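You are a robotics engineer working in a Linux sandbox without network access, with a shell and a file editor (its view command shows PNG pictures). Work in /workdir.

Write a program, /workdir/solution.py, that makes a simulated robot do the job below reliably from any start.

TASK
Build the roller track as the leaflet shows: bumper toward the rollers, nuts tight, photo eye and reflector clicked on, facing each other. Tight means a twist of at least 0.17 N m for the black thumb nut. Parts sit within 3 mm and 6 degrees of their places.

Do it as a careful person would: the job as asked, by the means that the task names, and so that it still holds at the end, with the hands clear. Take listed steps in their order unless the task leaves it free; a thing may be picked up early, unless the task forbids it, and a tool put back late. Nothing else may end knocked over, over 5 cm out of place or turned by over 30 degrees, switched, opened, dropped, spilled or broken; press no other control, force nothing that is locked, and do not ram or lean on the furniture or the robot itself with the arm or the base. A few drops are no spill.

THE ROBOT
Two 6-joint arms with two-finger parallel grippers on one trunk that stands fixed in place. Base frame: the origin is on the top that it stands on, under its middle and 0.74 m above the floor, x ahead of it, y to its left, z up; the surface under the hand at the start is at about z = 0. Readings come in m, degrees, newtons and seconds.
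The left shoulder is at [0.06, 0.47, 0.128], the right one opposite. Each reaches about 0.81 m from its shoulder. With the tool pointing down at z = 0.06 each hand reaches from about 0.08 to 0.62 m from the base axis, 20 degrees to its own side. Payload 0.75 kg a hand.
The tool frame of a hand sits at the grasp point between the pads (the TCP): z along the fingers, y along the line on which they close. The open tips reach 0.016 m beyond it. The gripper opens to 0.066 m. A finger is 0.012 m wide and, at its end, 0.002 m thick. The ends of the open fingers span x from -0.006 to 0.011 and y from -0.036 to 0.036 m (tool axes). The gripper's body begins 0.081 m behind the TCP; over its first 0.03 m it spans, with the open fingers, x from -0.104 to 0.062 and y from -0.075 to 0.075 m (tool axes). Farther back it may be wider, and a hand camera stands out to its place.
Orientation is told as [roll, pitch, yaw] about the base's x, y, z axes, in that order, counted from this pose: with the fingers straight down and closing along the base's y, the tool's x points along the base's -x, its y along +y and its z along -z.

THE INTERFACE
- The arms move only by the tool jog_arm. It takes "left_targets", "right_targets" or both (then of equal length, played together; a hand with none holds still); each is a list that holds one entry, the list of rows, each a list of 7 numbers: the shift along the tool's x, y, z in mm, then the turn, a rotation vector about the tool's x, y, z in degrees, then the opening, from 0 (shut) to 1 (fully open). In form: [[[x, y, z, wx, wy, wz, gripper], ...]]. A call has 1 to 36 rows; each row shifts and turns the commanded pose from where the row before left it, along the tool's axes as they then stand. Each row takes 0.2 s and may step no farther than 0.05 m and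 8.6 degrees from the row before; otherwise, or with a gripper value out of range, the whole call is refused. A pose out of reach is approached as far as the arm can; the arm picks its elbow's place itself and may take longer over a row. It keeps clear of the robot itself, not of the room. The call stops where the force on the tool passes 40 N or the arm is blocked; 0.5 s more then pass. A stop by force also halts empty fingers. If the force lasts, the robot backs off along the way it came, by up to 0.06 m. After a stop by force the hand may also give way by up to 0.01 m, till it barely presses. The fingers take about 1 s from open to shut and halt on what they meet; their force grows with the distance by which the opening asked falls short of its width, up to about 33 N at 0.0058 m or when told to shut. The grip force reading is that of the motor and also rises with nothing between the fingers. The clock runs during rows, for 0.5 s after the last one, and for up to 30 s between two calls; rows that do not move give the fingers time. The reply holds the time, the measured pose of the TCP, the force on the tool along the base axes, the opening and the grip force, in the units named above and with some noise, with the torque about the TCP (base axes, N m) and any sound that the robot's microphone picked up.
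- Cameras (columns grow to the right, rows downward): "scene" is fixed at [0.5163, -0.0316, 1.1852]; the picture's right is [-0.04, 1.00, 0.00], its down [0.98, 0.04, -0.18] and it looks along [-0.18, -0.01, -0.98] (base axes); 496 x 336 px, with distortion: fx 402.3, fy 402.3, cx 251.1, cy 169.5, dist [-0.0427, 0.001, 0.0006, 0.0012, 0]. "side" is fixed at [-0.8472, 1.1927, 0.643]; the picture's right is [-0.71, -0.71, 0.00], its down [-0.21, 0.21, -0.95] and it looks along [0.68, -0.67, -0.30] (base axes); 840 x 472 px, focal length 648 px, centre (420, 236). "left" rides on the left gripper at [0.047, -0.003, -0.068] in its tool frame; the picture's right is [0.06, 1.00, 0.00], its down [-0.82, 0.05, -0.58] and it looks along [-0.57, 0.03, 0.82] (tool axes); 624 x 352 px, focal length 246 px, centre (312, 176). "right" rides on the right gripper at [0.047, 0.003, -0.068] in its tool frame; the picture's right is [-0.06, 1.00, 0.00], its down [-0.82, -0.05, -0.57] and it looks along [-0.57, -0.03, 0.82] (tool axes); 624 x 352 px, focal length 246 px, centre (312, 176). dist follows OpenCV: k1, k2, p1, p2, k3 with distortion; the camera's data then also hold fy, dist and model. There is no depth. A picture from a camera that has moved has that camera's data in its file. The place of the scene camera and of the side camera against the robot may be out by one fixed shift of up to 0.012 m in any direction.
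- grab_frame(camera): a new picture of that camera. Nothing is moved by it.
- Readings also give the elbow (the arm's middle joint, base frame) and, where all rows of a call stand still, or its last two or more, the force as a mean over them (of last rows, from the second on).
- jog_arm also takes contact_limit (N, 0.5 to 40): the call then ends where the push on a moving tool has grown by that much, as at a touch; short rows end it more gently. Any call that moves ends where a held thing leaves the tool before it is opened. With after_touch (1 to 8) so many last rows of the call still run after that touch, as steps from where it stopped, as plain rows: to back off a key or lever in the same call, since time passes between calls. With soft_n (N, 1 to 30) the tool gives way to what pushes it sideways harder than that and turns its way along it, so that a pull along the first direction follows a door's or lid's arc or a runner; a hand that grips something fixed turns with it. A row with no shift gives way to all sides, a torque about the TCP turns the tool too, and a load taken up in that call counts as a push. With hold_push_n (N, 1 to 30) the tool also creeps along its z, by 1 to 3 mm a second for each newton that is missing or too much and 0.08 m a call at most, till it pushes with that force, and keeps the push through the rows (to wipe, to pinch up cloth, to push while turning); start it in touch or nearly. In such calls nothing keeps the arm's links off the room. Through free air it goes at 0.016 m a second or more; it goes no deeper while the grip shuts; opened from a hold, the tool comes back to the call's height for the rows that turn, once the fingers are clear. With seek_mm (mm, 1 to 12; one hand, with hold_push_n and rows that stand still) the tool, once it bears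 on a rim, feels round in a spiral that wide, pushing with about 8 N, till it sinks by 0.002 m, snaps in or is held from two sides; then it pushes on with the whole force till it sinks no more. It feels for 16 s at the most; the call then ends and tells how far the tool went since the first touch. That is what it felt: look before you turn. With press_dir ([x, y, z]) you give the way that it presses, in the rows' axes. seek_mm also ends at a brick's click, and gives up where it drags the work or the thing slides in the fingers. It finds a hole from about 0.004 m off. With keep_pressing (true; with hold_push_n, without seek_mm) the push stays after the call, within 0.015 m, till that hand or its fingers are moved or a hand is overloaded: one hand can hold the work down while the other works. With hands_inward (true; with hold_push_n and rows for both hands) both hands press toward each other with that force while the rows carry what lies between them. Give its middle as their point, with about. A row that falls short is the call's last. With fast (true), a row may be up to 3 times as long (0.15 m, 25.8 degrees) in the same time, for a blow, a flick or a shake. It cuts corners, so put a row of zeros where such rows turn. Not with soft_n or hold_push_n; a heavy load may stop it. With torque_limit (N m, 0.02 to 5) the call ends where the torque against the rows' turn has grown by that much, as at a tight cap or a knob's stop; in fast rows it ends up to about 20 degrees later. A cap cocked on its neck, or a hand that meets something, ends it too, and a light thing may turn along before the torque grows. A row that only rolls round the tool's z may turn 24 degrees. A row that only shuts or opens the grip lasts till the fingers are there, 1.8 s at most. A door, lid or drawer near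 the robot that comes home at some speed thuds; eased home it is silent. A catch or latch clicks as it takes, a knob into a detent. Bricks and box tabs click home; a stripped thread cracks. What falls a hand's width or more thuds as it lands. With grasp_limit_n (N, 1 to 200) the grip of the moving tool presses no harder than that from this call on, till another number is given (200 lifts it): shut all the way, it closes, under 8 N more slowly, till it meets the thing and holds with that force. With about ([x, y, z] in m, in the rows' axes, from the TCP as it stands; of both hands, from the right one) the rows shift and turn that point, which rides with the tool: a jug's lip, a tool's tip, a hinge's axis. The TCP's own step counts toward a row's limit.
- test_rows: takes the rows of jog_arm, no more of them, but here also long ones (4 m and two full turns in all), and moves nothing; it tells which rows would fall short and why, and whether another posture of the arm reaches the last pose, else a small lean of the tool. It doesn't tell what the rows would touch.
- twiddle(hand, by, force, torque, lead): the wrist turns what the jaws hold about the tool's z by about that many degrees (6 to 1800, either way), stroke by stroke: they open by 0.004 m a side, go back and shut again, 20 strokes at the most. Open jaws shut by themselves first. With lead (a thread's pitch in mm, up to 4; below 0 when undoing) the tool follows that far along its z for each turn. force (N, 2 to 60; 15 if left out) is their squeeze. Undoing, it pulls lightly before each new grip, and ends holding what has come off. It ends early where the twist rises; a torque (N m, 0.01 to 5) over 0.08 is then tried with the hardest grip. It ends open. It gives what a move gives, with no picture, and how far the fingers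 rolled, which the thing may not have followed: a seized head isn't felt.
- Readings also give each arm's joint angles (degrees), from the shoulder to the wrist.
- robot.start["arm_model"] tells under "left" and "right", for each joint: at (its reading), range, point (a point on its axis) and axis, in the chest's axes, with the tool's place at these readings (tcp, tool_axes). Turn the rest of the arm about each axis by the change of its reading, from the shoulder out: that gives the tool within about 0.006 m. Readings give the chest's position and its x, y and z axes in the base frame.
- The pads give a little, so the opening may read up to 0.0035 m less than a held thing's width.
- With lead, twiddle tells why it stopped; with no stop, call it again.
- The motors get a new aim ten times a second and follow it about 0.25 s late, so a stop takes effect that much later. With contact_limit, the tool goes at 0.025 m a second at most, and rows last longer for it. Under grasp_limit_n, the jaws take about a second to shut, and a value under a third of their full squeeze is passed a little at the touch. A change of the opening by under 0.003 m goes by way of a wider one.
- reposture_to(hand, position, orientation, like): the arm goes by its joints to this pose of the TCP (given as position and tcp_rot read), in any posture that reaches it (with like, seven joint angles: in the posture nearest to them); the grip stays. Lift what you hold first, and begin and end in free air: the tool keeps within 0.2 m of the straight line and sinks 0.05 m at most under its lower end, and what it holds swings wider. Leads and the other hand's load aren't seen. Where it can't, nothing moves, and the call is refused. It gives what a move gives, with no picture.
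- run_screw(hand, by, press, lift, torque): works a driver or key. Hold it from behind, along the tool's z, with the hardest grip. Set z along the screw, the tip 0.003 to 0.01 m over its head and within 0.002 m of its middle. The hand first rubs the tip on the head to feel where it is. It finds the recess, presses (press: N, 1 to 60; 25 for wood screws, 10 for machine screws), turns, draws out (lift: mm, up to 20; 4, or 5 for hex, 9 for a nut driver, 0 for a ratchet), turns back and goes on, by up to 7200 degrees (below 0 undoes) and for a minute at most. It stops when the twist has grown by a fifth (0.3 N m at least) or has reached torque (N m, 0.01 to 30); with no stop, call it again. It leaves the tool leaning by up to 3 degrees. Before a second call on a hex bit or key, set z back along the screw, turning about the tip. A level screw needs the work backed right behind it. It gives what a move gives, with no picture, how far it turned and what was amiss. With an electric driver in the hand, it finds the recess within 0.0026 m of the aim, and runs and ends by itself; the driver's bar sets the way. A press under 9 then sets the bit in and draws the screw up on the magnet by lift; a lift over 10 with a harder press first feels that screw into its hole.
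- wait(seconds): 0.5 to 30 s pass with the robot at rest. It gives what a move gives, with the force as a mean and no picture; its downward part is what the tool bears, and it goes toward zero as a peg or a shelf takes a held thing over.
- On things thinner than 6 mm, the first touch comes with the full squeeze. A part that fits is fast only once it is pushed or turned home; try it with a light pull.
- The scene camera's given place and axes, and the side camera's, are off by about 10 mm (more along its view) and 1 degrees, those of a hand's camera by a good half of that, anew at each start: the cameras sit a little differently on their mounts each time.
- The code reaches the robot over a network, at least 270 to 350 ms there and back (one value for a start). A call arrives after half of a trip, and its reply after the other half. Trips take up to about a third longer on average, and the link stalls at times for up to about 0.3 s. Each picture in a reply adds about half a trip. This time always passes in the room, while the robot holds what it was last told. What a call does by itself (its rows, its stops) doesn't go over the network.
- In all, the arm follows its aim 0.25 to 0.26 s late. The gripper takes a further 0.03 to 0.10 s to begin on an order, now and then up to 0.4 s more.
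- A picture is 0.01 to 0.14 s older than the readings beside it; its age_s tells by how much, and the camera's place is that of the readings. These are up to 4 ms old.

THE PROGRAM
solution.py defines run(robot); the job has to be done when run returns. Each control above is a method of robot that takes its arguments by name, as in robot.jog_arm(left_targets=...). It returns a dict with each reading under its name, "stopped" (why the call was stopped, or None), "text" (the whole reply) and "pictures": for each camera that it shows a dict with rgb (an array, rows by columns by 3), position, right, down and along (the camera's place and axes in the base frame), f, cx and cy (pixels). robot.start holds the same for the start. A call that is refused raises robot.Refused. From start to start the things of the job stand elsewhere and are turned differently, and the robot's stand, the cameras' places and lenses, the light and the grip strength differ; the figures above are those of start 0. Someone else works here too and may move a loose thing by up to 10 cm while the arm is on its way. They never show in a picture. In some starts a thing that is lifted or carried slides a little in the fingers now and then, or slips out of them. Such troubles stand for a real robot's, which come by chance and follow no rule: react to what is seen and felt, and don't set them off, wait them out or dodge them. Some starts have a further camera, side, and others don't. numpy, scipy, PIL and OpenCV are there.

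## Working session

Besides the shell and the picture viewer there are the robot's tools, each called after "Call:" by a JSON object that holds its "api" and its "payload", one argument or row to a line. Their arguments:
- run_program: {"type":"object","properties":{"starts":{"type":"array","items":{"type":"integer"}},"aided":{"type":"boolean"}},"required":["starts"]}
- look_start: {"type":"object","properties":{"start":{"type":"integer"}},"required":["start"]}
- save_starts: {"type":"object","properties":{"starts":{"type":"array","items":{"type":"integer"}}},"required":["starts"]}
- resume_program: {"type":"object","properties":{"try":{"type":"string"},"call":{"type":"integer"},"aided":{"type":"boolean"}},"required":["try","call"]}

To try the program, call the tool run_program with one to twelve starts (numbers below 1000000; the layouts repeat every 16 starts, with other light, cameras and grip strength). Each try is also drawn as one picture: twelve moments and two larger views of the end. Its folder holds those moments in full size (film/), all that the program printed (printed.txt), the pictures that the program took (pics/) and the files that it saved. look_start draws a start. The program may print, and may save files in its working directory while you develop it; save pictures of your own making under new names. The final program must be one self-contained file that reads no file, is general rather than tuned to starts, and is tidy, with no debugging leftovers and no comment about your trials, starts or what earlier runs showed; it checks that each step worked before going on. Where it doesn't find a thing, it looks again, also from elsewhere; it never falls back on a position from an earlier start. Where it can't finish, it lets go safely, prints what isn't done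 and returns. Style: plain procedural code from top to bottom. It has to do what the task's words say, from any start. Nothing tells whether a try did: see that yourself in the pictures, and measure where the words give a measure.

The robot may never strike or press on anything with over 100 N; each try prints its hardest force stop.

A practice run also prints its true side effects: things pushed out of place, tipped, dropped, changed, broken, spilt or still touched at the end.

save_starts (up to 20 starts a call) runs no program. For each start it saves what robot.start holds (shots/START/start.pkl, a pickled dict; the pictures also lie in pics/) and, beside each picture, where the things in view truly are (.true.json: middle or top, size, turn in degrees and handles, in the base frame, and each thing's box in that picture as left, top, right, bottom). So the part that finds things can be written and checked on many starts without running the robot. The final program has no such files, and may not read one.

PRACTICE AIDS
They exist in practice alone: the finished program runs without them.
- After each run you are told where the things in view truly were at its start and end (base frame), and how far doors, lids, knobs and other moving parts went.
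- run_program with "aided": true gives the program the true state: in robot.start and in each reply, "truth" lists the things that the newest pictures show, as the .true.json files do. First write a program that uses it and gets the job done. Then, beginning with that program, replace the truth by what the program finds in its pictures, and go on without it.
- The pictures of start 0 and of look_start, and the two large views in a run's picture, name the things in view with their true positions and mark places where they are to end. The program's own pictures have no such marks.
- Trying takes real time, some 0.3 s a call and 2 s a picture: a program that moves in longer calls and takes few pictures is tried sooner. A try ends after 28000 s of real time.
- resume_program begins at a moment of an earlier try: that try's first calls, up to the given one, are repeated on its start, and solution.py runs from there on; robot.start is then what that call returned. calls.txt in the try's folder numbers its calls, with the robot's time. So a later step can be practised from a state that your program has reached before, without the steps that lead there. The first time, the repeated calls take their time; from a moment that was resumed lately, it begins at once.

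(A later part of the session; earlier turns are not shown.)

```bash
cd /workdir && ls && wc -l src/* dev/* tools/* && free -m && nproc
```

```text
dev
pics
runs
shots
solution.py
src
start0
tools
v
   167 src/a_geo.py
    54 src/b_shapes.py
   225 src/c_see.py
   210 src/d_arm.py
   272 src/e_plan.py
    88 src/f_move.py
   352 src/g_find.py
   378 src/h_work.py
    44 dev/bed.pkl
    25 dev/bed.py
     6 dev/det.py
    43 dev/e1.py
    10 dev/e10.py
    28 dev/e11.py
    28 dev/e12.py
    30 dev/e13.py
    16 dev/e14.py
    16 dev/e2.py
    16 dev/e3.py
    17 dev/e4.py
    16 dev/e5.py
    33 dev/e6.py
    17 dev/e7.py
    13 dev/e8.py
    28 dev/e9.py
    45 dev/fing.py
     6 dev/full.py
    64 dev/hook.py
   840 dev/kin.pkl
    24 dev/kin.py
    25 dev/kin2.py
    33 dev/kin3.py
    17 dev/leaf.py
    14 dev/leaf2.py
    45 dev/mock.py
    23 dev/mos.py
    48 dev/parts.py
    20 dev/plan1.py
     5 dev/plan2.py
    13 dev/pv.py
    28 dev/start.py
     7 dev/sv.py
     9 dev/tru.py
    49 dev/x0.py
    81 tools/dv.py
    12 tools/grid.py
     5 tools/mk.py
    11 tools/plot.py
    10 tools/sheet.py
    15 tools/show.py
    14 tools/smoke.py
     2 tools/sub.py
     8 tools/tr.py
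     6 tools/up.py
  3611 total
               total        used        free      shared  buff/cache   available
Mem:            3987         352        3661          13         193        3634
Swap:              0           0           0
2
```

```bash
cd /workdir && cat src/a_geo.py src/b_shapes.py src/c_see.py
```

```text
"""Builds the roller track: strips, rollers, end stop, guide rails, nuts, photo eye and reflector.

Lengths are in mm and poses are 4 x 4 matrices. The readings of the arms are degrees off, so every
grip and every fit is aimed by matching the edges of a model of the part to a hand camera's picture.
"""
import functools

import cv2
import numpy as np
from scipy.optimize import least_squares
from scipy.spatial import ConvexHull
from scipy.spatial.transform import Rotation

cv2.setNumThreads(1)
X, Y, Z = np.eye(3)


# ---------------------------------------------------------------- poses

def pose(shift=(0, 0, 0), turn=(0, 0, 0)):
    """Pose from a shift and a rotation vector in degrees."""
    T = np.eye(4)
    T[:3, :3] = cv2.Rodrigues(np.radians(np.array(turn, float)))[0]
    T[:3, 3] = shift
    return T


def step(v):
    return pose(v[:3], v[3:])


def unstep(T):
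    return np.r_[T[:3, 3], np.degrees(Rotation.from_matrix(T[:3, :3]).as_rotvec())]


def frame(x, z, origin):
    """Pose with the given z axis, and with its x axis as near to x as can be."""
    z = unit(z)
    y = unit(np.cross(z, x))
    T = np.eye(4)
    T[:3] = np.c_[np.cross(y, z), y, z, origin]
    return T


def inv(T):
    return np.linalg.inv(T)


def adjoint(T):
    """Takes small steps from the frame of T to the frame that T is given in."""
    R = T[:3, :3]
    return np.block([[R, np.radians(np.cross(T[:3, 3], R.T).T)], [0 * R, R]])


def carry(T, points):
    return np.asarray(points, float) @ T[:3, :3].T + T[:3, 3]


def norm(v):
    return np.linalg.norm(v, axis=-1)


def unit(v):
    return np.asarray(v, float) / (norm(v)[..., None] + 1e-12)


def angle(a, b):
    return np.degrees(np.arccos(np.clip(unit(a) @ unit(b), -1, 1)))


def heading(v):
    return np.degrees(np.arctan2(v[1], v[0]))


def shifted(T, by):
    return pose(by) @ T


def turned(T, turn, about):
    return pose(about, turn) @ pose(-np.asarray(about, float)) @ T


def spin(axis, degrees):
    return pose(turn=np.asarray(axis) * degrees)


def loose(T, about, mm, degrees):
    """A spread for track: likely shifts along and turns about the axes of the frame that T is given in."""
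    sizes = np.diag(np.r_[np.ones(3) * mm, np.ones(3) * degrees])
    return adjoint(inv(T) @ pose(carry(T, about))) @ sizes


# ---------------------------------------------------------------- shapes
# A shape holds points on its edges (place, tangent and the normals of the two faces that meet there),
# tubes, whose outline depends on the view, and convex solids, which hide what lies behind them.

def solid(corners):
    corners = np.array(corners, float)
    planes = np.unique(ConvexHull(corners).equations.round(4), axis=0)
    return dict(edges=[], tubes=[], solids=[(corners, planes)])


def edge(a, b, n1, n2, gap=2.0):
    a, b = np.array(a, float), np.array(b, float)
    count = max(1, int(norm(b - a) / gap + 0.37))
    places = a + np.outer((np.arange(count) + 0.5) / count, b - a)
    return dict(edges=[np.c_[places, np.tile(np.r_[unit(b - a), n1, n2], (count, 1))]], tubes=[], solids=[])


def join(*shapes):
    return {key: [item for shape in shapes for item in shape[key]] for key in ('edges', 'tubes', 'solids')}


def moved(shape, T):
    R = T[:3, :3]
    return dict(edges=[np.c_[carry(T, e[:, :3]), (e[:, 3:].reshape(-1, 3) @ R.T).reshape(-1, 9)] for e in shape['edges']],
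                tubes=[(carry(T, a), carry(T, b), r) for a, b, r in shape['tubes']],
                solids=[(carry(T, corners), planes @ inv(T)) for corners, planes in shape['solids']])


def prism(profile, y0, y1, foot=True):
    """Edges of a profile, given counterclockwise in x and z, drawn out along y."""
    points = [np.array([x, 0.0, z]) for x, z in profile]
    sides = list(zip(points, points[1:] + points[:1]))
    normals = [unit(np.cross(Y, b - a)) for a, b in sides]
    pieces = []
    for i, (a, b) in enumerate(sides):
        if foot or normals[i][2] > -0.9:
            pieces += [edge(a + y * Y, b + y * Y, normals[i], side * Y) for y, side in ((y0, -1), (y1, 1))]
        if foot or min(normals[i][2], normals[i - 1][2]) > -0.9:
            pieces.append(edge(a + y0 * Y, a + y1 * Y, normals[i], normals[i - 1]))
    return join(*pieces)


def block(xs, ys, zs):
    return solid([(x, y, z) for x in xs for y in ys for z in zs])


def box(xs, ys, zs, foot=True):
    (x0, x1), (y0, y1), (z0, z1) = sorted(xs), sorted(ys), sorted(zs)
    return join(prism([(x0, z0), (x1, z0), (x1, z1), (x0, z1)], y0, y1, foot), block(xs, ys, zs))


def ring(x, y, z, radius, up=1, outer=1):
    turn = np.linspace(0, 2 * np.pi, int(8 + 3.3 * radius), endpoint=False)
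    out = np.c_[np.cos(turn), np.sin(turn), 0 * turn]
    points = np.c_[[x, y, z] + radius * out, np.cross(Z, out), np.tile(up * Z, (len(out), 1)), out if outer else 0 * out]
    return dict(edges=[points], tubes=[], solids=[])


def cylinder(x, y, radius, z0, z1, foot=True):
    turn = np.linspace(0, 2 * np.pi, 12, endpoint=False)
    body = solid([(x + radius * np.cos(t), y + radius * np.sin(t), z) for t in turn for z in (z0, z1)])
    body['tubes'] = [(np.array([x, y, z0], float), np.array([x, y, z1], float), radius)]
    return join(body, ring(x, y, z1, radius), *([ring(x, y, z0, radius, -1)] if foot else []))


def cloud(shape, gap=3.0):
    """Points on the surfaces of a shape's solids."""
    points = []
    for corners, _ in shape['solids']:
        for a, b, c in corners[ConvexHull(corners).simplices]:
            count = int(max(norm(b - a), norm(c - a), norm(c - b)) / gap) + 1
            u, v = np.mgrid[:count + 1, :count + 1].reshape(2, -1, 1) / count
            points.append((a + u * (b - a) + v * (c - a))[(u + v)[:, 0] < 1.001])
    points = np.vstack(points)
    return points[np.unique((points * 1.3 / gap).round(), axis=0, return_index=True)[1]]


def fingers(opening):
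    """The fingers and the gripper's front in the tool's frame."""
    blade = [(8.4, 0, 16), (-1.2, 0, 16), (8.4, 1.9, 16), (-1.2, 1.9, 16), (-32, 8.6, -68), (-32, 38, -68),
             (19.5, 25.6, -38.8), (18.5, 5.6, -38.8), (19.5, 38, -68), (18.5, 8.6, -68)]
    root = [(x, y, z) for x, z in ((15, -37), (22, -44), (26, -49), (27.5, -54), (27, -75), (15, -75)) for y in (6, 36)]
    return join(*(solid([(x, side * (opening / 2 + y), z) for x, y, z in part]) for part in (blade, root) for side in (-1, 1)))


def finger_edges(opening):
    lines = [((8.4, 0, 16), (-1.2, 0, 16), 0.8), ((-1.2, 0, 16), (-25.7, 6.8, -50.8), 2), ((8.4, 1.9, 16), (19.5, 25.6, -38.8), 2)]
    return join(*(edge(*[(x, side * (opening / 2 + y), z) for x, y, z in (a, b)], X, -Z, gap) for a, b, gap in lines for side in (-1, 1)))


def bed_shape():
    """The origin lies on the table amid the four studs, and x points to the end stop."""
    pieces = [box((-150, 176.7), (-75.3, 75.3), (0.3, 9.4))]
    for side in (-1, 1):
        post = [(151, 59), (158.3, 59), (158.3, 68.7), (165.5, 68.7), (165.5, 59), (172.8, 59), (172.8, 74.8), (151, 74.8)]
        pieces += [box((-142.4, 142.4), (58 * side, 72 * side), (9.4, 18.1), False),
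                   box((28, 56), (75.3 * side, 109 * side), (0.3, 9)),
                   cylinder(42, 97 * side, 7, 9, 36.7), cylinder(42, 97 * side, 3.75, 36.7, 45.5),
                   cylinder(-105, 65 * side, 2.7, 18, 66), cylinder(105, 65 * side, 2.7, 18, 66),
                   moved(prism([(x, y * side) for x, y in post[::side]], -42, -9.4), pose(turn=(-90, 0, 0))),
                   block((151, 158.3), (59 * side, 74.8 * side), (9, 42)), block((165.5, 172.8), (59 * side, 74.8 * side), (9, 42)),
                   block((158.3, 165.5), (68.7 * side, 74.8 * side), (9, 42))]
    return join(*pieces)


def strip_shape():
    notches = 35 * (np.arange(8) - 3.5)
    profile = [(-142.5, 0), (142.5, 0), (142.5, 20)]
    for x in notches[::-1]:
        profile += [(x + 5.5, 20), (x + 3.7, 18), (x + 3.7, 9), (x - 3.7, 9), (x - 3.7, 18), (x - 5.5, 20)]
    teeth = zip(np.r_[-142.5, notches + 3.7], np.r_[notches - 3.7, 142.5])
    return join(prism(profile + [(-142.5, 20)], -7, 7), block((-142.5, 142.5), (-7, 7), (0, 9)),
                *(solid([(x, y, z) for x, z in ((a, 9), (b, 9), (a, 18), (b, 18), (a + 1.8, 20), (b - 1.8, 20)) for y in (-7, 7)]) for a, b in teeth),
                *(ring(x, 0, z, 3.3, up, 0) for x in (-105, 105) for z, up in ((0, -1), (20, 1))))


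ALONG_X = pose(turn=(0, 90, 0))
BED = bed_shape()
STRIP = strip_shape()
RAIL = join(box((-142.5, 142.5), (-7, 7), (0, 12)), *(ring(x, 0, z, 3.3, up, 0) for x in (-105, 105) for z, up in ((0, -1), (12, 1))))
ROLLER = join(moved(cylinder(0, 0, 10, -54, 54), ALONG_X), *(moved(cylinder(0, 0, 3, 54, 69, False), pose(turn=(0, a, 0))) for a in (90, -90)))
STOP = join(box((-68, 68), (-3, 3), (0, 52)), box((-40, 40), (3, 9), (33.2, 47)))
NUT = join(cylinder(0, 0, 11.6, 4, 12.7), ring(0, 0, 12.7, 3.15, 1, 0), cylinder(0, 0, 8.7, 0, 4), ring(0, 0, 0, 3.15, -1, 0))
SOCKET = ring(0, 0, 0, 4.2, -1, 0)
EYE = join(box((-9.6, 9.6), (-12.7, 12.7), (0, 33.5)), SOCKET, moved(cylinder(0, 0, 6.7, 9.6, 13), pose((0, 0, 24.4)) @ ALONG_X))
REFLECTOR = join(box((-7.6, 7.6), (-14.6, 14.6), (0, 35.4)), SOCKET, box((7.6, 9.5), (-13.6, 13.6), (12.9, 35.2)))
LEAFLET = moved(box((0, 1.5), (-210, 210), (0, 300)), pose(turn=(0, 32, 0)))
BODY = join(block((-30, 30), (-79, 79), (-115, -74)), block((-35, 35), (-40, 40), (-215, -115)), block((30, 64), (-16, 16), (-112, -58)),
            solid([(x, y, z) for x, z in ((-30, -100), (-100, -82), (-135, -115), (-135, -160), (-30, -160)) for y in (-28, 28)]))


# ---------------------------------------------------------------- matching shapes to pictures

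def prepare(raw):
    """A picture without distortion, with its camera's pose as read and its edge strengths."""
    rgb = np.ascontiguousarray(raw['rgb'])
    f, centre = raw['f'], np.array([raw['cx'], raw['cy']]) - 0.5
    if 'dist' in raw:
        given = np.array([[f, 0, centre[0]], [0, raw['fy'], centre[1]], [0, 0, 1]])
        rgb = cv2.undistort(rgb, given, np.array(raw['dist'], float), None, np.array([[f, 0, centre[0]], [0, f, centre[1]], [0, 0, 1]]))
    tone = cv2.GaussianBlur(np.sqrt(rgb.astype(np.float32) + 4), (0, 0), 0.6)
    du, dv = (cv2.Sobel(tone, cv2.CV_32F, a, 1 - a, ksize=3, scale=1 / 8) for a in (1, 0))
    grain = max(0.02, float(np.median(norm(du))))
    read = frame(np.array(raw['right'], float), np.array(raw['along'], float), np.array(raw['position']) * 1000)
    return dict(rgb=rgb, f=f, centre=centre, read=read, pose=read, du=du / grain, dv=dv / grain)


def project(pic, points):
    """Pixels of points given in the camera's frame."""
    return pic['centre'] + pic['f'] * points[..., :2] / np.maximum(points[..., 2:], 1)


def sample(image, pixels):
    pixels = pixels.astype(np.float32)
    return cv2.remap(image, pixels[..., 0], pixels[..., 1], cv2.INTER_LINEAR)


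def sample_points(image, pixels):
    padded = np.resize(pixels, (len(pixels) // 1000 + 1, 1000, 2))
    return sample(image, padded).reshape(-1, *image.shape[2:])[:len(pixels)]


def hidden(eye, points, solids, margin=0.0):
    """Which points lie behind or in one of the solids, as seen from the eye."""
    rays = points - eye
    length = norm(rays)
    rays = rays / length[:, None]
    out = np.zeros(len(points), bool)
    for corners, planes in solids:
        middle = corners.mean(0) - eye
        along = rays @ middle
        near = np.flatnonzero((middle @ middle - along ** 2 < (norm(corners - middle - eye).max() + 3) ** 2) & ~out)
        if len(near):
            slope = rays[near] @ planes[:, :3].T + 1e-9
            cross = -(planes[:, :3] @ eye + planes[:, 3] - margin) / slope
            enter = np.where(slope < 0, cross, 0).max(1)
            leave = np.where(slope > 0, cross, np.inf).min(1)
            out[near] = enter < np.minimum(leave, length[near])
    return out


def outline(pic, shape, T, others=(), gap=2.5):
    """Points and tangents, in the shape's frame, of the edges that the picture shows when the shape is at T."""
    view = inv(pic['pose']) @ T
    eye = inv(view)[:3, 3]
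    edges = np.vstack(shape['edges'])
    sight = unit(eye - edges[:, :3])
    facing = np.maximum((sight * edges[:, 6:9]).sum(1), (sight * edges[:, 9:]).sum(1))
    found = [edges[(facing > 0.03) & (np.abs((sight * edges[:, 3:6]).sum(1)) < 0.97), :6]]
    for a, b, radius in shape['tubes']:
        axis = unit(b - a)
        out = eye - a - axis * ((eye - a) @ axis)
        if norm(out) > 2 * radius:
            near = radius / norm(out)
            for side in (-1, 1):
                rim = radius * (near * unit(out) + side * np.sqrt(1 - near ** 2) * np.cross(axis, unit(out)))
                found.append(edge(a + rim, b + rim, Z, Z)['edges'][0][:, :6])
    found = np.vstack(found)
    seen = carry(view, found[:, :3])
    pixels = project(pic, seen)
    ahead = project(pic, seen + found[:, 3:] @ view[:3, :3].T) - pixels
    keep = (seen[:, 2] > 20) & (pixels > 3).all(1) & (pixels < np.array(pic['rgb'].shape[1::-1]) - 4).all(1)
    spacing = norm(ahead) * 2 / gap
    keep &= (np.arange(len(found)) * 0.618) % 1 < spacing
    found = found[keep]
    points = carry(T, found[:, :3])
    eye = pic['pose'][:3, 3]
    keep = ~hidden(eye, points, moved(dict(shape, edges=[], tubes=[]), T)['solids'] + list(others), -0.3)
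    keep &= ~hidden(np.zeros(3), carry(inv(pic['pose']), points), pic.get('fingers', ()), pic.get('margin', 0.6))
    return found[keep]


def linearise(pic, T, found):
    """Pixels and normals of edge points, and how the pixels move with a small step of the shape in its own frame."""
    view = inv(pic['pose']) @ T
    R = view[:3, :3]
    seen = carry(view, found[:, :3])
    pixels = project(pic, seen)
    lens = np.zeros((len(seen), 2, 3))
    lens[:, 0, 0] = lens[:, 1, 1] = 1
    lens[:, :, 2] = -seen[:, :2] / seen[:, 2:]
    lens = (lens * (pic['f'] / seen[:, 2])[:, None, None]) @ R
    tangent = unit(np.einsum('nij,nj->ni', lens, found[:, 3:]))
    moves = np.concatenate([lens, np.radians(np.cross(found[:, None, :3], lens))], 2)
    return pixels, tangent[:, ::-1] * [1, -1], moves


def edge_field(pic):
    """For each of 12 directions of the normal and each pixel: the nearest edge pixel that has such a normal."""
    if 'field' not in pic:
        uu, uv, vv = (cv2.blur((pic[a] * pic[b]).sum(2), (2, 2), anchor=(0, 0)) for a, b in (('du', 'du'), ('du', 'dv'), ('dv', 'dv')))
        uu, uv, vv = (cv2.blur(m, (2, 2), anchor=(1, 1)) for m in (uu, uv, vv))
        turn = 0.5 * np.arctan2(2 * uv, uu - vv)
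        strength = np.sqrt((pic['du'] ** 2 + pic['dv'] ** 2).sum(2))
        v, u = np.nonzero(strength > 4)
        at, turn, top = np.c_[u, v].astype(np.float32), turn[v, u], strength[v, u]
        normal = np.c_[np.cos(turn), np.sin(turn)]
        before, after = (sample_points(strength, at + k * normal) for k in (-1, 1))
        ridge = (top >= before) & (top > after)
        at = at + normal * (0.5 * (before - after) / np.minimum(before - 2 * top + after, -1e-6))[:, None]
        field = []
        for k in range(12):
            mine = ridge & (np.cos(2 * (turn - k * np.pi / 12)) > 0.83)
            blank = np.ones(strength.shape, np.uint8)
            blank[v[mine], u[mine]] = 0
            labels = cv2.distanceTransformWithLabels(blank, cv2.DIST_L2, 3, labelType=cv2.DIST_LABEL_PIXEL)[1]
            field.append(np.r_[-1e3, at[mine, 0] + 1j * at[mine, 1]].astype(np.complex64)[labels * mine.any()])
        pic['field'] = np.array(field)
    return pic['field']


def telling(normals, moves, spread):
    """Weights that let the few points which alone fix some direction count as much as the many on long edges."""
    J = np.einsum('ni,nij->nj', normals, moves) @ spread
    share = np.ones(len(J))
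    for _ in range(3):
        share = np.sqrt(share * ((J @ np.linalg.inv((J.T * share) @ J / len(J) + 0.3 * np.eye(J.shape[1]))) * J).sum(1) + 1e-9)
        share = np.minimum(share / share.mean(), 4)
    return share / share.mean()


def search(pic, pixels, normals, moves, spread, tries):
    """Likely steps of the shape, best first: many random steps within the spread are each drawn to the nearest edges."""
    share = telling(normals, moves, spread).cumsum()
    pick = np.searchsorted(share, (np.arange(150) + 0.5) / 150 * share[-1])
    pixels, normals, moves = pixels[pick] @ [1, 1j], normals[pick] @ [1, 1j], moves[pick] @ spread
    field = edge_field(pic)
    height, width = field.shape[1:]
    layer = (np.angle(normals) * 12 / np.pi).round().astype(int) % 12 * height * width
    moves = (moves[:, 0] + 1j * moves[:, 1]).astype(np.complex64)
    pixels, normals = pixels.astype(np.complex64), normals.astype(np.complex64).conj()
    J = (moves * normals[:, None]).real
    free = J.shape[1]
    pairs = (J[:, :, None] * J[:, None, :]).reshape(len(J), -1)
    wide = float(np.sqrt((J ** 2).sum(1).mean()))
    steps = np.random.default_rng(0).normal(size=(int(np.clip(40 * wide, 60, 900)), free)).astype(np.float32) * 1.2
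    steps[0] = 0
    for soft in (5, 4, 3, 3, 2, 2, 1.5, 1.5, 1, 1, 1):
        soft = min(soft, max(1, 0.6 * wide))
        at = pixels + steps @ moves.T
        way = field.ravel()[layer + (at.imag + 0.5).astype(int).clip(0, height - 1) * width + (at.real + 0.5).astype(int).clip(0, width - 1)] - at
        near = 1 / (1 + (way.real ** 2 + way.imag ** 2) / (2 * soft * soft))
        merit = near.mean(1) - 0.003 * (steps ** 2).sum(1)
        order = np.argsort(-merit)[:max(60, int(0.75 * len(steps)))]
        steps, trust, way = steps[order], near[order] ** 2 / (soft * soft), (way[order] * normals).real
        told = (trust @ pairs).reshape(-1, free, free) + np.eye(free, dtype=np.float32)
        steps = steps + np.float32(1.3) * np.linalg.solve(told, ((trust * way) @ J - steps)[..., None])[..., 0]
    chosen = steps[:1]
    for candidate in steps:
        if len(chosen) < tries and np.abs((chosen - candidate) @ J.T).max(1).min() > 1.5:
            chosen = np.vstack([chosen, candidate])
    return chosen @ spread.T


def nearest_edges(pic, pixels, normals, reach):
    """For each point, the way along its normal to the most likely edge, and how clear that edge is."""
    ways = np.arange(-reach - 1, reach + 1.1, 0.5)
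    line = pixels[:, None] + normals[:, None] * ways[:, None]
    du, dv = sample(pic['du'], line), sample(pic['dv'], line)
    nu, nv = normals[:, 0, None, None], normals[:, 1, None, None]
    across, along = norm(du * nu + dv * nv), norm(du * nv - dv * nu)
    clear = across ** 2 / (across ** 2 + 25) * (across ** 2 / (across ** 2 + along ** 2 + 1e-6)) ** 3
    peak = (across[:, 2:-2] >= across[:, 1:-3]) & (across[:, 2:-2] > across[:, 3:-1])
    best = (peak * clear[:, 2:-2] * np.exp(-(ways[2:-2] / reach) ** 2 * 1.5)).argmax(1) + 2
    rows = np.arange(len(best))
    before, top, after = (across[rows, best + k] for k in (-2, 0, 2))
    way = ways[best] + np.clip(0.5 * (before - after) / np.minimum(before - 2 * top + after, -1e-6), -0.5, 0.5)
    return way, clear[rows, best] * peak[rows, best - 2]


def settle(pic, T, found, origin, spread):
    """Refines a pose on the nearest edges. Gives it with the share of its outline that shows, and what the picture tells."""
    weight = np.linalg.inv(spread @ spread.T + 1e-6 * np.eye(6))
    for reach in (2.5, 2, 1.5):
        pixels, normals, moves = linearise(pic, T, found)
        way, clear = nearest_edges(pic, pixels, normals, reach)
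        J = np.einsum('ni,nij->nj', normals, moves)
        off, change = unstep(inv(origin) @ T), np.zeros(6)
        for _ in range(3):
            trust = clear / (1 + ((way - J @ change) / (0.4 * reach)) ** 2) ** 2 * min(1, 150 / len(J))
            told = (J.T * trust) @ J
            change = np.linalg.solve(told + weight, (J.T * trust) @ way - weight @ off)
        T = T @ step(change)
    off = off + change
    match = float(np.mean(telling(normals, moves, spread) * clear * np.exp(-((way - J @ change) / 0.9) ** 2)))
    seen = off + np.linalg.solve(told + 1e-6 * np.eye(6), (J.T * trust) @ (way - J @ change))
    return dict(pose=T, match=match, merit=match - 0.003 * off @ weight @ off, told=told, seen=seen, count=len(found))


def track(pic, shape, T, spread, others=(), tries=3, origin=None):
    """Matches a shape to a picture, near the pose T. The columns of spread are the likely steps in the shape's frame."""
    best = dict(pose=T, match=0.0, merit=-1.0, told=np.zeros((6, 6)), seen=np.zeros(6), count=0)
    found = outline(pic, shape, T, others)
    if len(found) < 8:
        return best
    for start in search(pic, *linearise(pic, T, found), spread, tries):
        start = T @ step(start)
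        shown = outline(pic, shape, start, others)
        if len(shown) >= 8:
            best = max(best, settle(pic, start, shown, *(origin or (T, spread))), key=lambda fit: fit['merit'])
    return best


def hunt(pic, shape, T, spread, others=()):
    """Like track, but starts from several poses where the spread covers many pixels."""
    found = outline(pic, shape, T, others)
    wide = np.sqrt(((linearise(pic, T, found)[2] @ spread) ** 2).sum((1, 2)).mean()) if len(found) else 0
    if wide < 12:
        return track(pic, shape, T, spread, others)
    starts = np.random.default_rng(1).normal(size=(min(int(wide / 3), 12), 6)) * 0.6
    starts[0] = 0
    fits = [track(pic, shape, T @ step(spread @ start), 0.6 * spread, others, 3, (T, spread)) for start in starts]
    best = max(fits, key=lambda fit: fit['merit'])
    return max(best, track(pic, shape, best['pose'], spread * 5 / wide, others, 3, (T, spread)), key=lambda fit: fit['merit'])
```

```bash
cd /workdir && cat src/d_arm.py src/f_move.py
```

```text
# ---------------------------------------------------------------- the arms and what is known of them

HANDS = ('left', 'right')
SHOULDER = dict(left=np.array([60, 470, 128.0]), right=np.array([60, -470, 128.0]))
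MOUNT = dict(left=frame([0.0597, 0.9982, 0], [-0.5735, 0.0342, 0.8185], [47.1, -2.86, -69.3]),
             right=frame([-0.0597, 0.9982, 0], [-0.5735, -0.0342, 0.8185], [46.8, 2.8, -67.9]))
SLACK = np.array([0.18, 0.64, 0.46, 0.13, 0.2, 0.18])   # friction lets each joint rest this many degrees from its aim
SHAKE = np.array([0.1, 0.17, 0.17, 0.12, 0.17, 0.17])   # and each move ends about this far off
SAG = np.array([0, 0.4, 0.2, 0, 0, 0])
LOCAL = np.array([0.4, 0.4, 0.4, 0.12, 0.12, 0.12])     # what offsets of the joints leave unexplained
ERRORS = dict(left=slice(0, 15), right=slice(15, 30))   # of each arm: six joint offsets, a shift of its base, a local error
arms = {}
world = {}


class Setback(Exception):
    """A step did not go as planned and has to be taken up again."""


def joints(hand, T):
    """Waist, shoulder, elbow and the three wrist joints, for one pose or many."""
    wrist = T[..., :3, 3] - 199.8 * T[..., :3, 2] - SHOULDER[hand]
    waist = np.arctan2(wrist[..., 1], wrist[..., 0])
    bend = np.arccos(np.clip((norm(wrist) ** 2 - 306 ** 2 - 300 ** 2) / (2 * 306 * 300), -1, 1))
    lift = np.arctan2(norm(wrist[..., :2]), wrist[..., 2]) - np.arctan2(300 * np.sin(bend), 306 + 300 * np.cos(bend))
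    across = np.stack([-np.sin(waist), np.cos(waist), 0 * waist], -1)
    forearm = np.stack([np.sin(lift + bend) * np.cos(waist), np.sin(lift + bend) * np.sin(waist), np.cos(lift + bend)], -1)
    R = np.stack([np.cross(across, forearm), across, forearm], -2) @ T[..., :3, :3]
    return np.degrees(np.stack([waist, lift, bend, np.arctan2(R[..., 1, 2], R[..., 0, 2]), np.arccos(np.clip(R[..., 2, 2], -1, 1)),
                                np.arctan2(R[..., 2, 1], -R[..., 2, 0])], -1))


def links(hand, angles):
    """The pose behind each joint's link. The last is the tool's."""
    poses = [pose(SHOULDER[hand])]
    for axis, turn, length in zip((Z, Y, Y, Z, Y, Z), angles, (0, 306, 300, 0, 0, 199.8)):
        poses.append(poses[-1] @ pose(turn=axis * turn) @ pose(length * Z))
    return poses


def true_pose(hand, read):
    error = world['errors'][ERRORS[hand]]
    return shifted(links(hand, joints(hand, read) + error[:6])[-1], error[6:9]) @ step(error[9:])


def joints_for(hand, T):
    """The joint readings at which the tool truly is at T."""
    error = world['errors'][ERRORS[hand]]
    return joints(hand, shifted(T @ inv(step(error[9:])), -error[6:9])) - error[:6]


def tool(hand):
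    return true_pose(hand, arms[hand]['read'])


def strain(hand, T):
    """Zero for an easy pose, growing toward the limits of the joints, and endless beyond them."""
    angles = joints_for(hand, T)
    left = np.minimum(angles - [-160, -85, 20, -100, 15, -168], [160, 78, 158, 100, 122, 168] - angles)
    return np.where(left.min(-1) < 0, np.inf, (np.maximum(0, 1 - left / [10, 10, 30, 40, 12, 30]) ** 2).sum(-1))


def note(reply):
    for hand in HANDS:
        if hand + '_position' in reply:
            read = pose(np.array(reply[hand + '_position']) * 1000)
            read[:3, :3] = Rotation.from_euler('xyz', reply[hand + '_tcp_rot'], degrees=True).as_matrix() * [-1, 1, -1]
            arms[hand].update(read=read, opening=reply[hand + '_opening'] * 1000, force=np.array(reply[hand + '_ft_force']))
    world['heard'] += ''.join(reply['text'].split('heard:')[1:])
    return reply


def held(hand):
    return next((thing for thing in world['things'] if thing['on'] == hand), None)


def lose(thing, why):
    world['lost'] = middle(thing)
    world['things'] = [t for t in world['things'] if t is not thing]
    raise Setback(f"the {thing['kind']} {why}")


def play(hand, aims, grip=None, **options):
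    """Sends the aims as rows. Gives the reply to the last call."""
    arm = arms[hand]
    arm['grip'] = arm['grip'] if grip is None else float(np.clip(grip / 66, 0, 1))
    for first in range(0, len(aims), 36):
        part = aims[first:first + 36]
        rows = [unstep(inv(a) @ b).round(4).tolist() + [arm['grip']] for a, b in zip([arm['aim']] + part, part)]
        reply = note(world['robot'].jog_arm(**{hand + '_targets': [rows]}, **options))
        arm['aim'] = part[-1]
        if reply['stopped']:
            lose_aim(hand)
            break
    for thing in filter(None, map(held, HANDS)):
        if arms[thing['on']]['opening'] < thing['width'] - 5:
            lose(thing, 'slipped out of the fingers')
    if reply['stopped'] and 'torque_limit' not in options:
        raise Setback(reply['stopped'])
    return reply


def lose_aim(hand):
    """After a stop, or a move that the robot steered itself, the aim is about where the tool is."""
    arms[hand].update(aim=arms[hand]['read'], sag=0.5 * SAG, sag_doubt=SLACK ** 2)


def spaced(poses, mm, degrees):
    """Poses along the straight legs between the given ones, in steps no longer than these."""
    out = []
    for a, b in zip(poses, poses[1:]):
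        leg = unstep(inv(a) @ b)
        count = int(max(norm(leg[:3]) / mm, norm(leg[3:]) / degrees)) + 1
        out += [a @ step(leg * (k + 1) / count) for k in range(count)]
    return out


def follow(hand, path, grip=None, mm=45.0, free=True, **options):
    """Moves the tool through true poses. Each joint's aim leads by what its friction takes, and makes up for its sag."""
    arm = arms[hand]
    first = at = joints(hand, arm['read'])
    lead, aims = np.zeros(6), [arm['aim']]
    for T in spaced([tool(hand)] + path, mm * 0.8, 6.5):
        wanted = joints_for(hand, T)
        lead = (lead + (wanted - at) * SLACK / SHAKE).clip(-SLACK, SLACK)
        at = wanted
        aims.append(links(hand, wanted + lead - arm['sag'])[-1])
    reply = play(hand, spaced(aims, 49, 8.5), grip, **options)
    if free and norm(arm['read'][:3, 3] - arm['aim'][:3, 3]) > 25:
        lose_aim(hand)
    elif free:
        doubt = arm['sag_doubt'] + SHAKE ** 2 * (0.06 + np.abs(at - first).max() / 15)
        gain = doubt / (doubt + SHAKE ** 2)
        arm['sag'] = arm['sag'] + gain * (joints(hand, arm['read']) - at).clip(-2, 2)
        arm['sag_doubt'] = doubt * (1 - gain)
    return reply


def hold_at(hand, T, mm=0.6, high=2.0, tries=6, point=(0, 0, 0)):
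    """Brings the tool to T, until a point of the tool is that near to its place, sideways and in height."""
    for _ in range(tries):
        off = (carry(tool(hand), np.reshape(point, (-1, 3))) - carry(T, np.reshape(point, (-1, 3))))
        if norm(off[:, :2]).max() < mm and np.abs(off[:, 2]).max() < high:
            return True
        follow(hand, [T])
    return False


def within_reach(hand, T):
    """The pose, drawn toward the shoulder as far as is needed."""
    wrist = T[:3, 3] - 199.8 * T[:3, 2] - SHOULDER[hand]
    out = norm(wrist[:2])
    return shifted(T, np.r_[wrist[:2] / out * min(0, np.sqrt(max(590 ** 2 - wrist[2] ** 2, 0)) - out), 0])


def look(hand):
    """A picture from a hand's camera, with the best guess of where it was taken."""
    arm, local = arms[hand], slice(ERRORS[hand].stop - 6, ERRORS[hand].stop)
    pic = prepare(world['robot'].grab_frame(camera=hand)['pictures'][hand])
    arm['read'] = pic['read'] @ inv(MOUNT[hand])
    way = unstep(inv(arm['looked']) @ arm['read'])
    kept = np.ones(33)
    kept[local] = np.exp(-norm(way[:3]) / 150 - norm(way[3:]) / 40)
    world['errors'] = world['errors'] * kept
    world['doubt'] = world['doubt'] * np.outer(kept, kept)
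    world['doubt'][local, local] += np.diag((1 - kept[local] ** 2) * LOCAL ** 2)
    arm['looked'] = arm['read']
    pic.update(hand=hand, pose=tool(hand) @ arm['mount'], fingers=moved(fingers(arm['opening']), inv(arm['mount']))['solids'])
    return pic


def find_mount(hand, pic):
    """Where the camera truly sits, from the fingers in its picture."""
    pic = dict(pic, pose=MOUNT[hand], fingers=())
    fits = [track(pic, finger_edges(arms[hand]['opening']), pose(z * Z), np.diag([4, 3, 3, 0.4, 0.4, 0.4])) for z in range(-15, 16, 5)]
    best = max(fits, key=lambda fit: fit['match'])
    arms[hand]['mount'] = inv(best['pose']) @ MOUNT[hand]
    return best['match']


def sight_bed(pic):
    """Matches the bed to a hand's picture, and learns from it where the bed is and how the arm's readings err."""
    hand, bed = pic['hand'], world['bed']
    angles = joints(hand, arms[hand]['read']) + world['errors'][ERRORS[hand]][:6]
    turns = [adjoint(T) @ np.r_[0, 0, 0, axis] for T, axis in zip(links(hand, angles), (Z, Y, Y, Z, Y, Z))]
    H = np.zeros((6, 33))
    H[:, ERRORS[hand]] = -adjoint(inv(bed)) @ np.c_[np.transpose(turns), np.eye(6)[:, :3], adjoint(tool(hand))]
    H[[0, 1, 5], [30, 31, 32]] = 1
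    spread = np.linalg.cholesky(H @ world['doubt'] @ H.T)
    fit = hunt(pic, built(), bed, 1.5 * spread, blocking(pic, [t for t in world['things'] if not part_of_frame(t)], False))
    if fit['match'] > 0.36:
        world['doubt'] = np.linalg.inv(np.linalg.inv(world['doubt']) + H.T @ fit['told'] @ H)
        change = world['doubt'] @ H.T @ fit['told'] @ fit['seen']
        world['errors'] = world['errors'] + np.r_[change[:30], 0, 0, 0]
        world['bed'] = bed @ pose((change[30], change[31], 0), change[32] * Z)
        pic['pose'] = tool(hand) @ arms[hand]['mount']
    return fit['match']


def begin(robot):
    arm_doubt = np.r_[1, 0.6, 0.6, 3, 2.2, 2.2, 6, 4, 1.5, LOCAL]
    world.update(robot=robot, things=[], heard='', lost=None, misses=[], bare=False, surveys=-1, errors=np.zeros(33), doubt=np.diag(np.r_[arm_doubt, arm_doubt, 10, 10, 1.5] ** 2))
    for hand in HANDS:
        arms[hand] = dict(grip=1.0, mount=MOUNT[hand])
    note(robot.start)
    for hand in HANDS:
        lose_aim(hand)
        arms[hand]['looked'] = arms[hand]['read']


# ---------------------------------------------------------------- getting about and looking

def route(hand, a, b, bow):
    """Poses from a to b. The tool turns as the joints would turn it, and its way is bowed aside by the given vector."""
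    first, last = joints_for(hand, a), joints_for(hand, b)
    nearest = min(250, *(norm((T[:3, 3] - SHOULDER[hand])[:2]) for T in (a, b)))
    path = []
    for share in np.linspace(0, 1, int(max(norm(b[:3, 3] - a[:3, 3]) / 33, np.abs(last - first).max() / 6.3)) + 2)[1:-1]:
        T = links(hand, first + share * (last - first))[-1]
        T[:3, 3] = a[:3, 3] + share * (b[:3, 3] - a[:3, 3]) + np.sin(np.pi * share) ** 0.7 * np.array(bow)
        out = (T[:3, 3] - SHOULDER[hand]) * [1, 1, 0]
        path.append(within_reach(hand, shifted(T, unit(out) * max(0, nearest - norm(out)))))
    return [a] + path + [b]


def travel(hand, goal, grip=None, height=130):
    """Goes up, across and down to a pose, around whatever stands tall."""
    a, b = (within_reach(hand, shifted(T, max(0, height - T[2, 3]) * Z)) for T in (tool(hand), goal))
    solids, load = gripper(0, 66), held(hand)
    if load:
        points = KINDS[load['kind']]['cloud']
        solids = solids + moved(block(*zip(points.min(0), points.max(0))), load['pose'])['solids']
    best = (-np.inf, None)
    for bow in ((0, 0, 0), (0, 0, 50), (-50, 0, 30), (50, 0, 30), (-110, 0, 70), (110, 0, 70), (-50, 0, 170)):
        path = route(hand, a, b, bow)
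        rooms = [clearance(T, solids, world['fixtures'], 70) for T in path]
        best = max(best, (min(rooms) - norm(bow) / 100, path), key=lambda way: way[0])
        if min(rooms) >= min(rooms[0], rooms[-1]) - 2:
            break
    return follow(hand, best[1] + [goal], grip)


def park(hand):
    """Takes a hand out of the way of the other one and of the scene camera."""
    T = pose((250, SHOULDER[hand][1], 270), 180 * Y)
    if norm(tool(hand)[:3, 3] - T[:3, 3]) > 30:
        travel(hand, T)


def other(hand):
    return HANDS[hand == 'left']


def part_of_frame(thing):
    return thing['on'] == 'bed' and thing['kind'] in ('strip', 'rail')


def built():
    """The bed with the strips and rails that it already bears."""
    return join(BED, *(moved(KINDS[t['kind']]['shape'], t['pose']) for t in world['things'] if part_of_frame(t)))


def blocking(pic, things, bed=True):
    """The solids that may hide something in a picture."""
    shapes = [(KINDS[t['kind']]['shape'], where(t)) for t in things] + [(BED, world['bed'])] * bed
    if 'hand' in pic:
        hand = other(pic['hand'])
        shapes.append((join(BODY, fingers(arms[hand]['opening'])), tool(hand)))
    return [item for shape, T in shapes for item in moved(dict(shape, edges=[], tubes=[]), T)['solids']]


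def observe(thing, pic, mm, degrees):
    """Matches a thing to a picture, and keeps its pose if it shows."""
    its, T = KINDS[thing['kind']], where(thing)
    start, spread = T, loose(T, its['middle'], mm, degrees)
    if thing['kind'] == 'steel roller' and thing['on'] not in HANDS:
        start, spread = on_shine(pic, T, spread)
    fit = hunt(pic, its['shape'], start, spread, blocking(pic, [t for t in world['things'] if t is not thing]))
    if fit['match'] > its['faint']:
        thing['pose'] = thing['pose'] @ inv(T) @ fit['pose']
    return fit['match'] > its['faint']


def observe_held(thing, pic):
    """Matches a thing in the fingers. It may have slid along the pads, which is looked into if it suits worse than before."""
    its, T, best = KINDS[thing['kind']], where(thing), dict(merit=-9)
    others = blocking(pic, [t for t in world['things'] if t is not thing])
    for mm, degrees in (((1.5, 0.6, 1.5), (1, 2, 0.8)), ((7, 0.6, 5), (1.5, 7, 1))):
        spread = loose(thing['pose'], carry(inv(thing['pose']), 10 * Z), np.array(mm), np.array(degrees))
        fit = hunt(pic, its['shape'], T, spread, others)
        best = fit if fit['merit'] > best['merit'] + 0.03 else best
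        if best['match'] > 0.88 * thing['match']:
            break
    if best['match'] > its['faint']:
        thing.update(pose=thing['pose'] @ inv(T) @ best['pose'], match=max(best['match'], 0.5))
    return best['match'] > its['faint']
```

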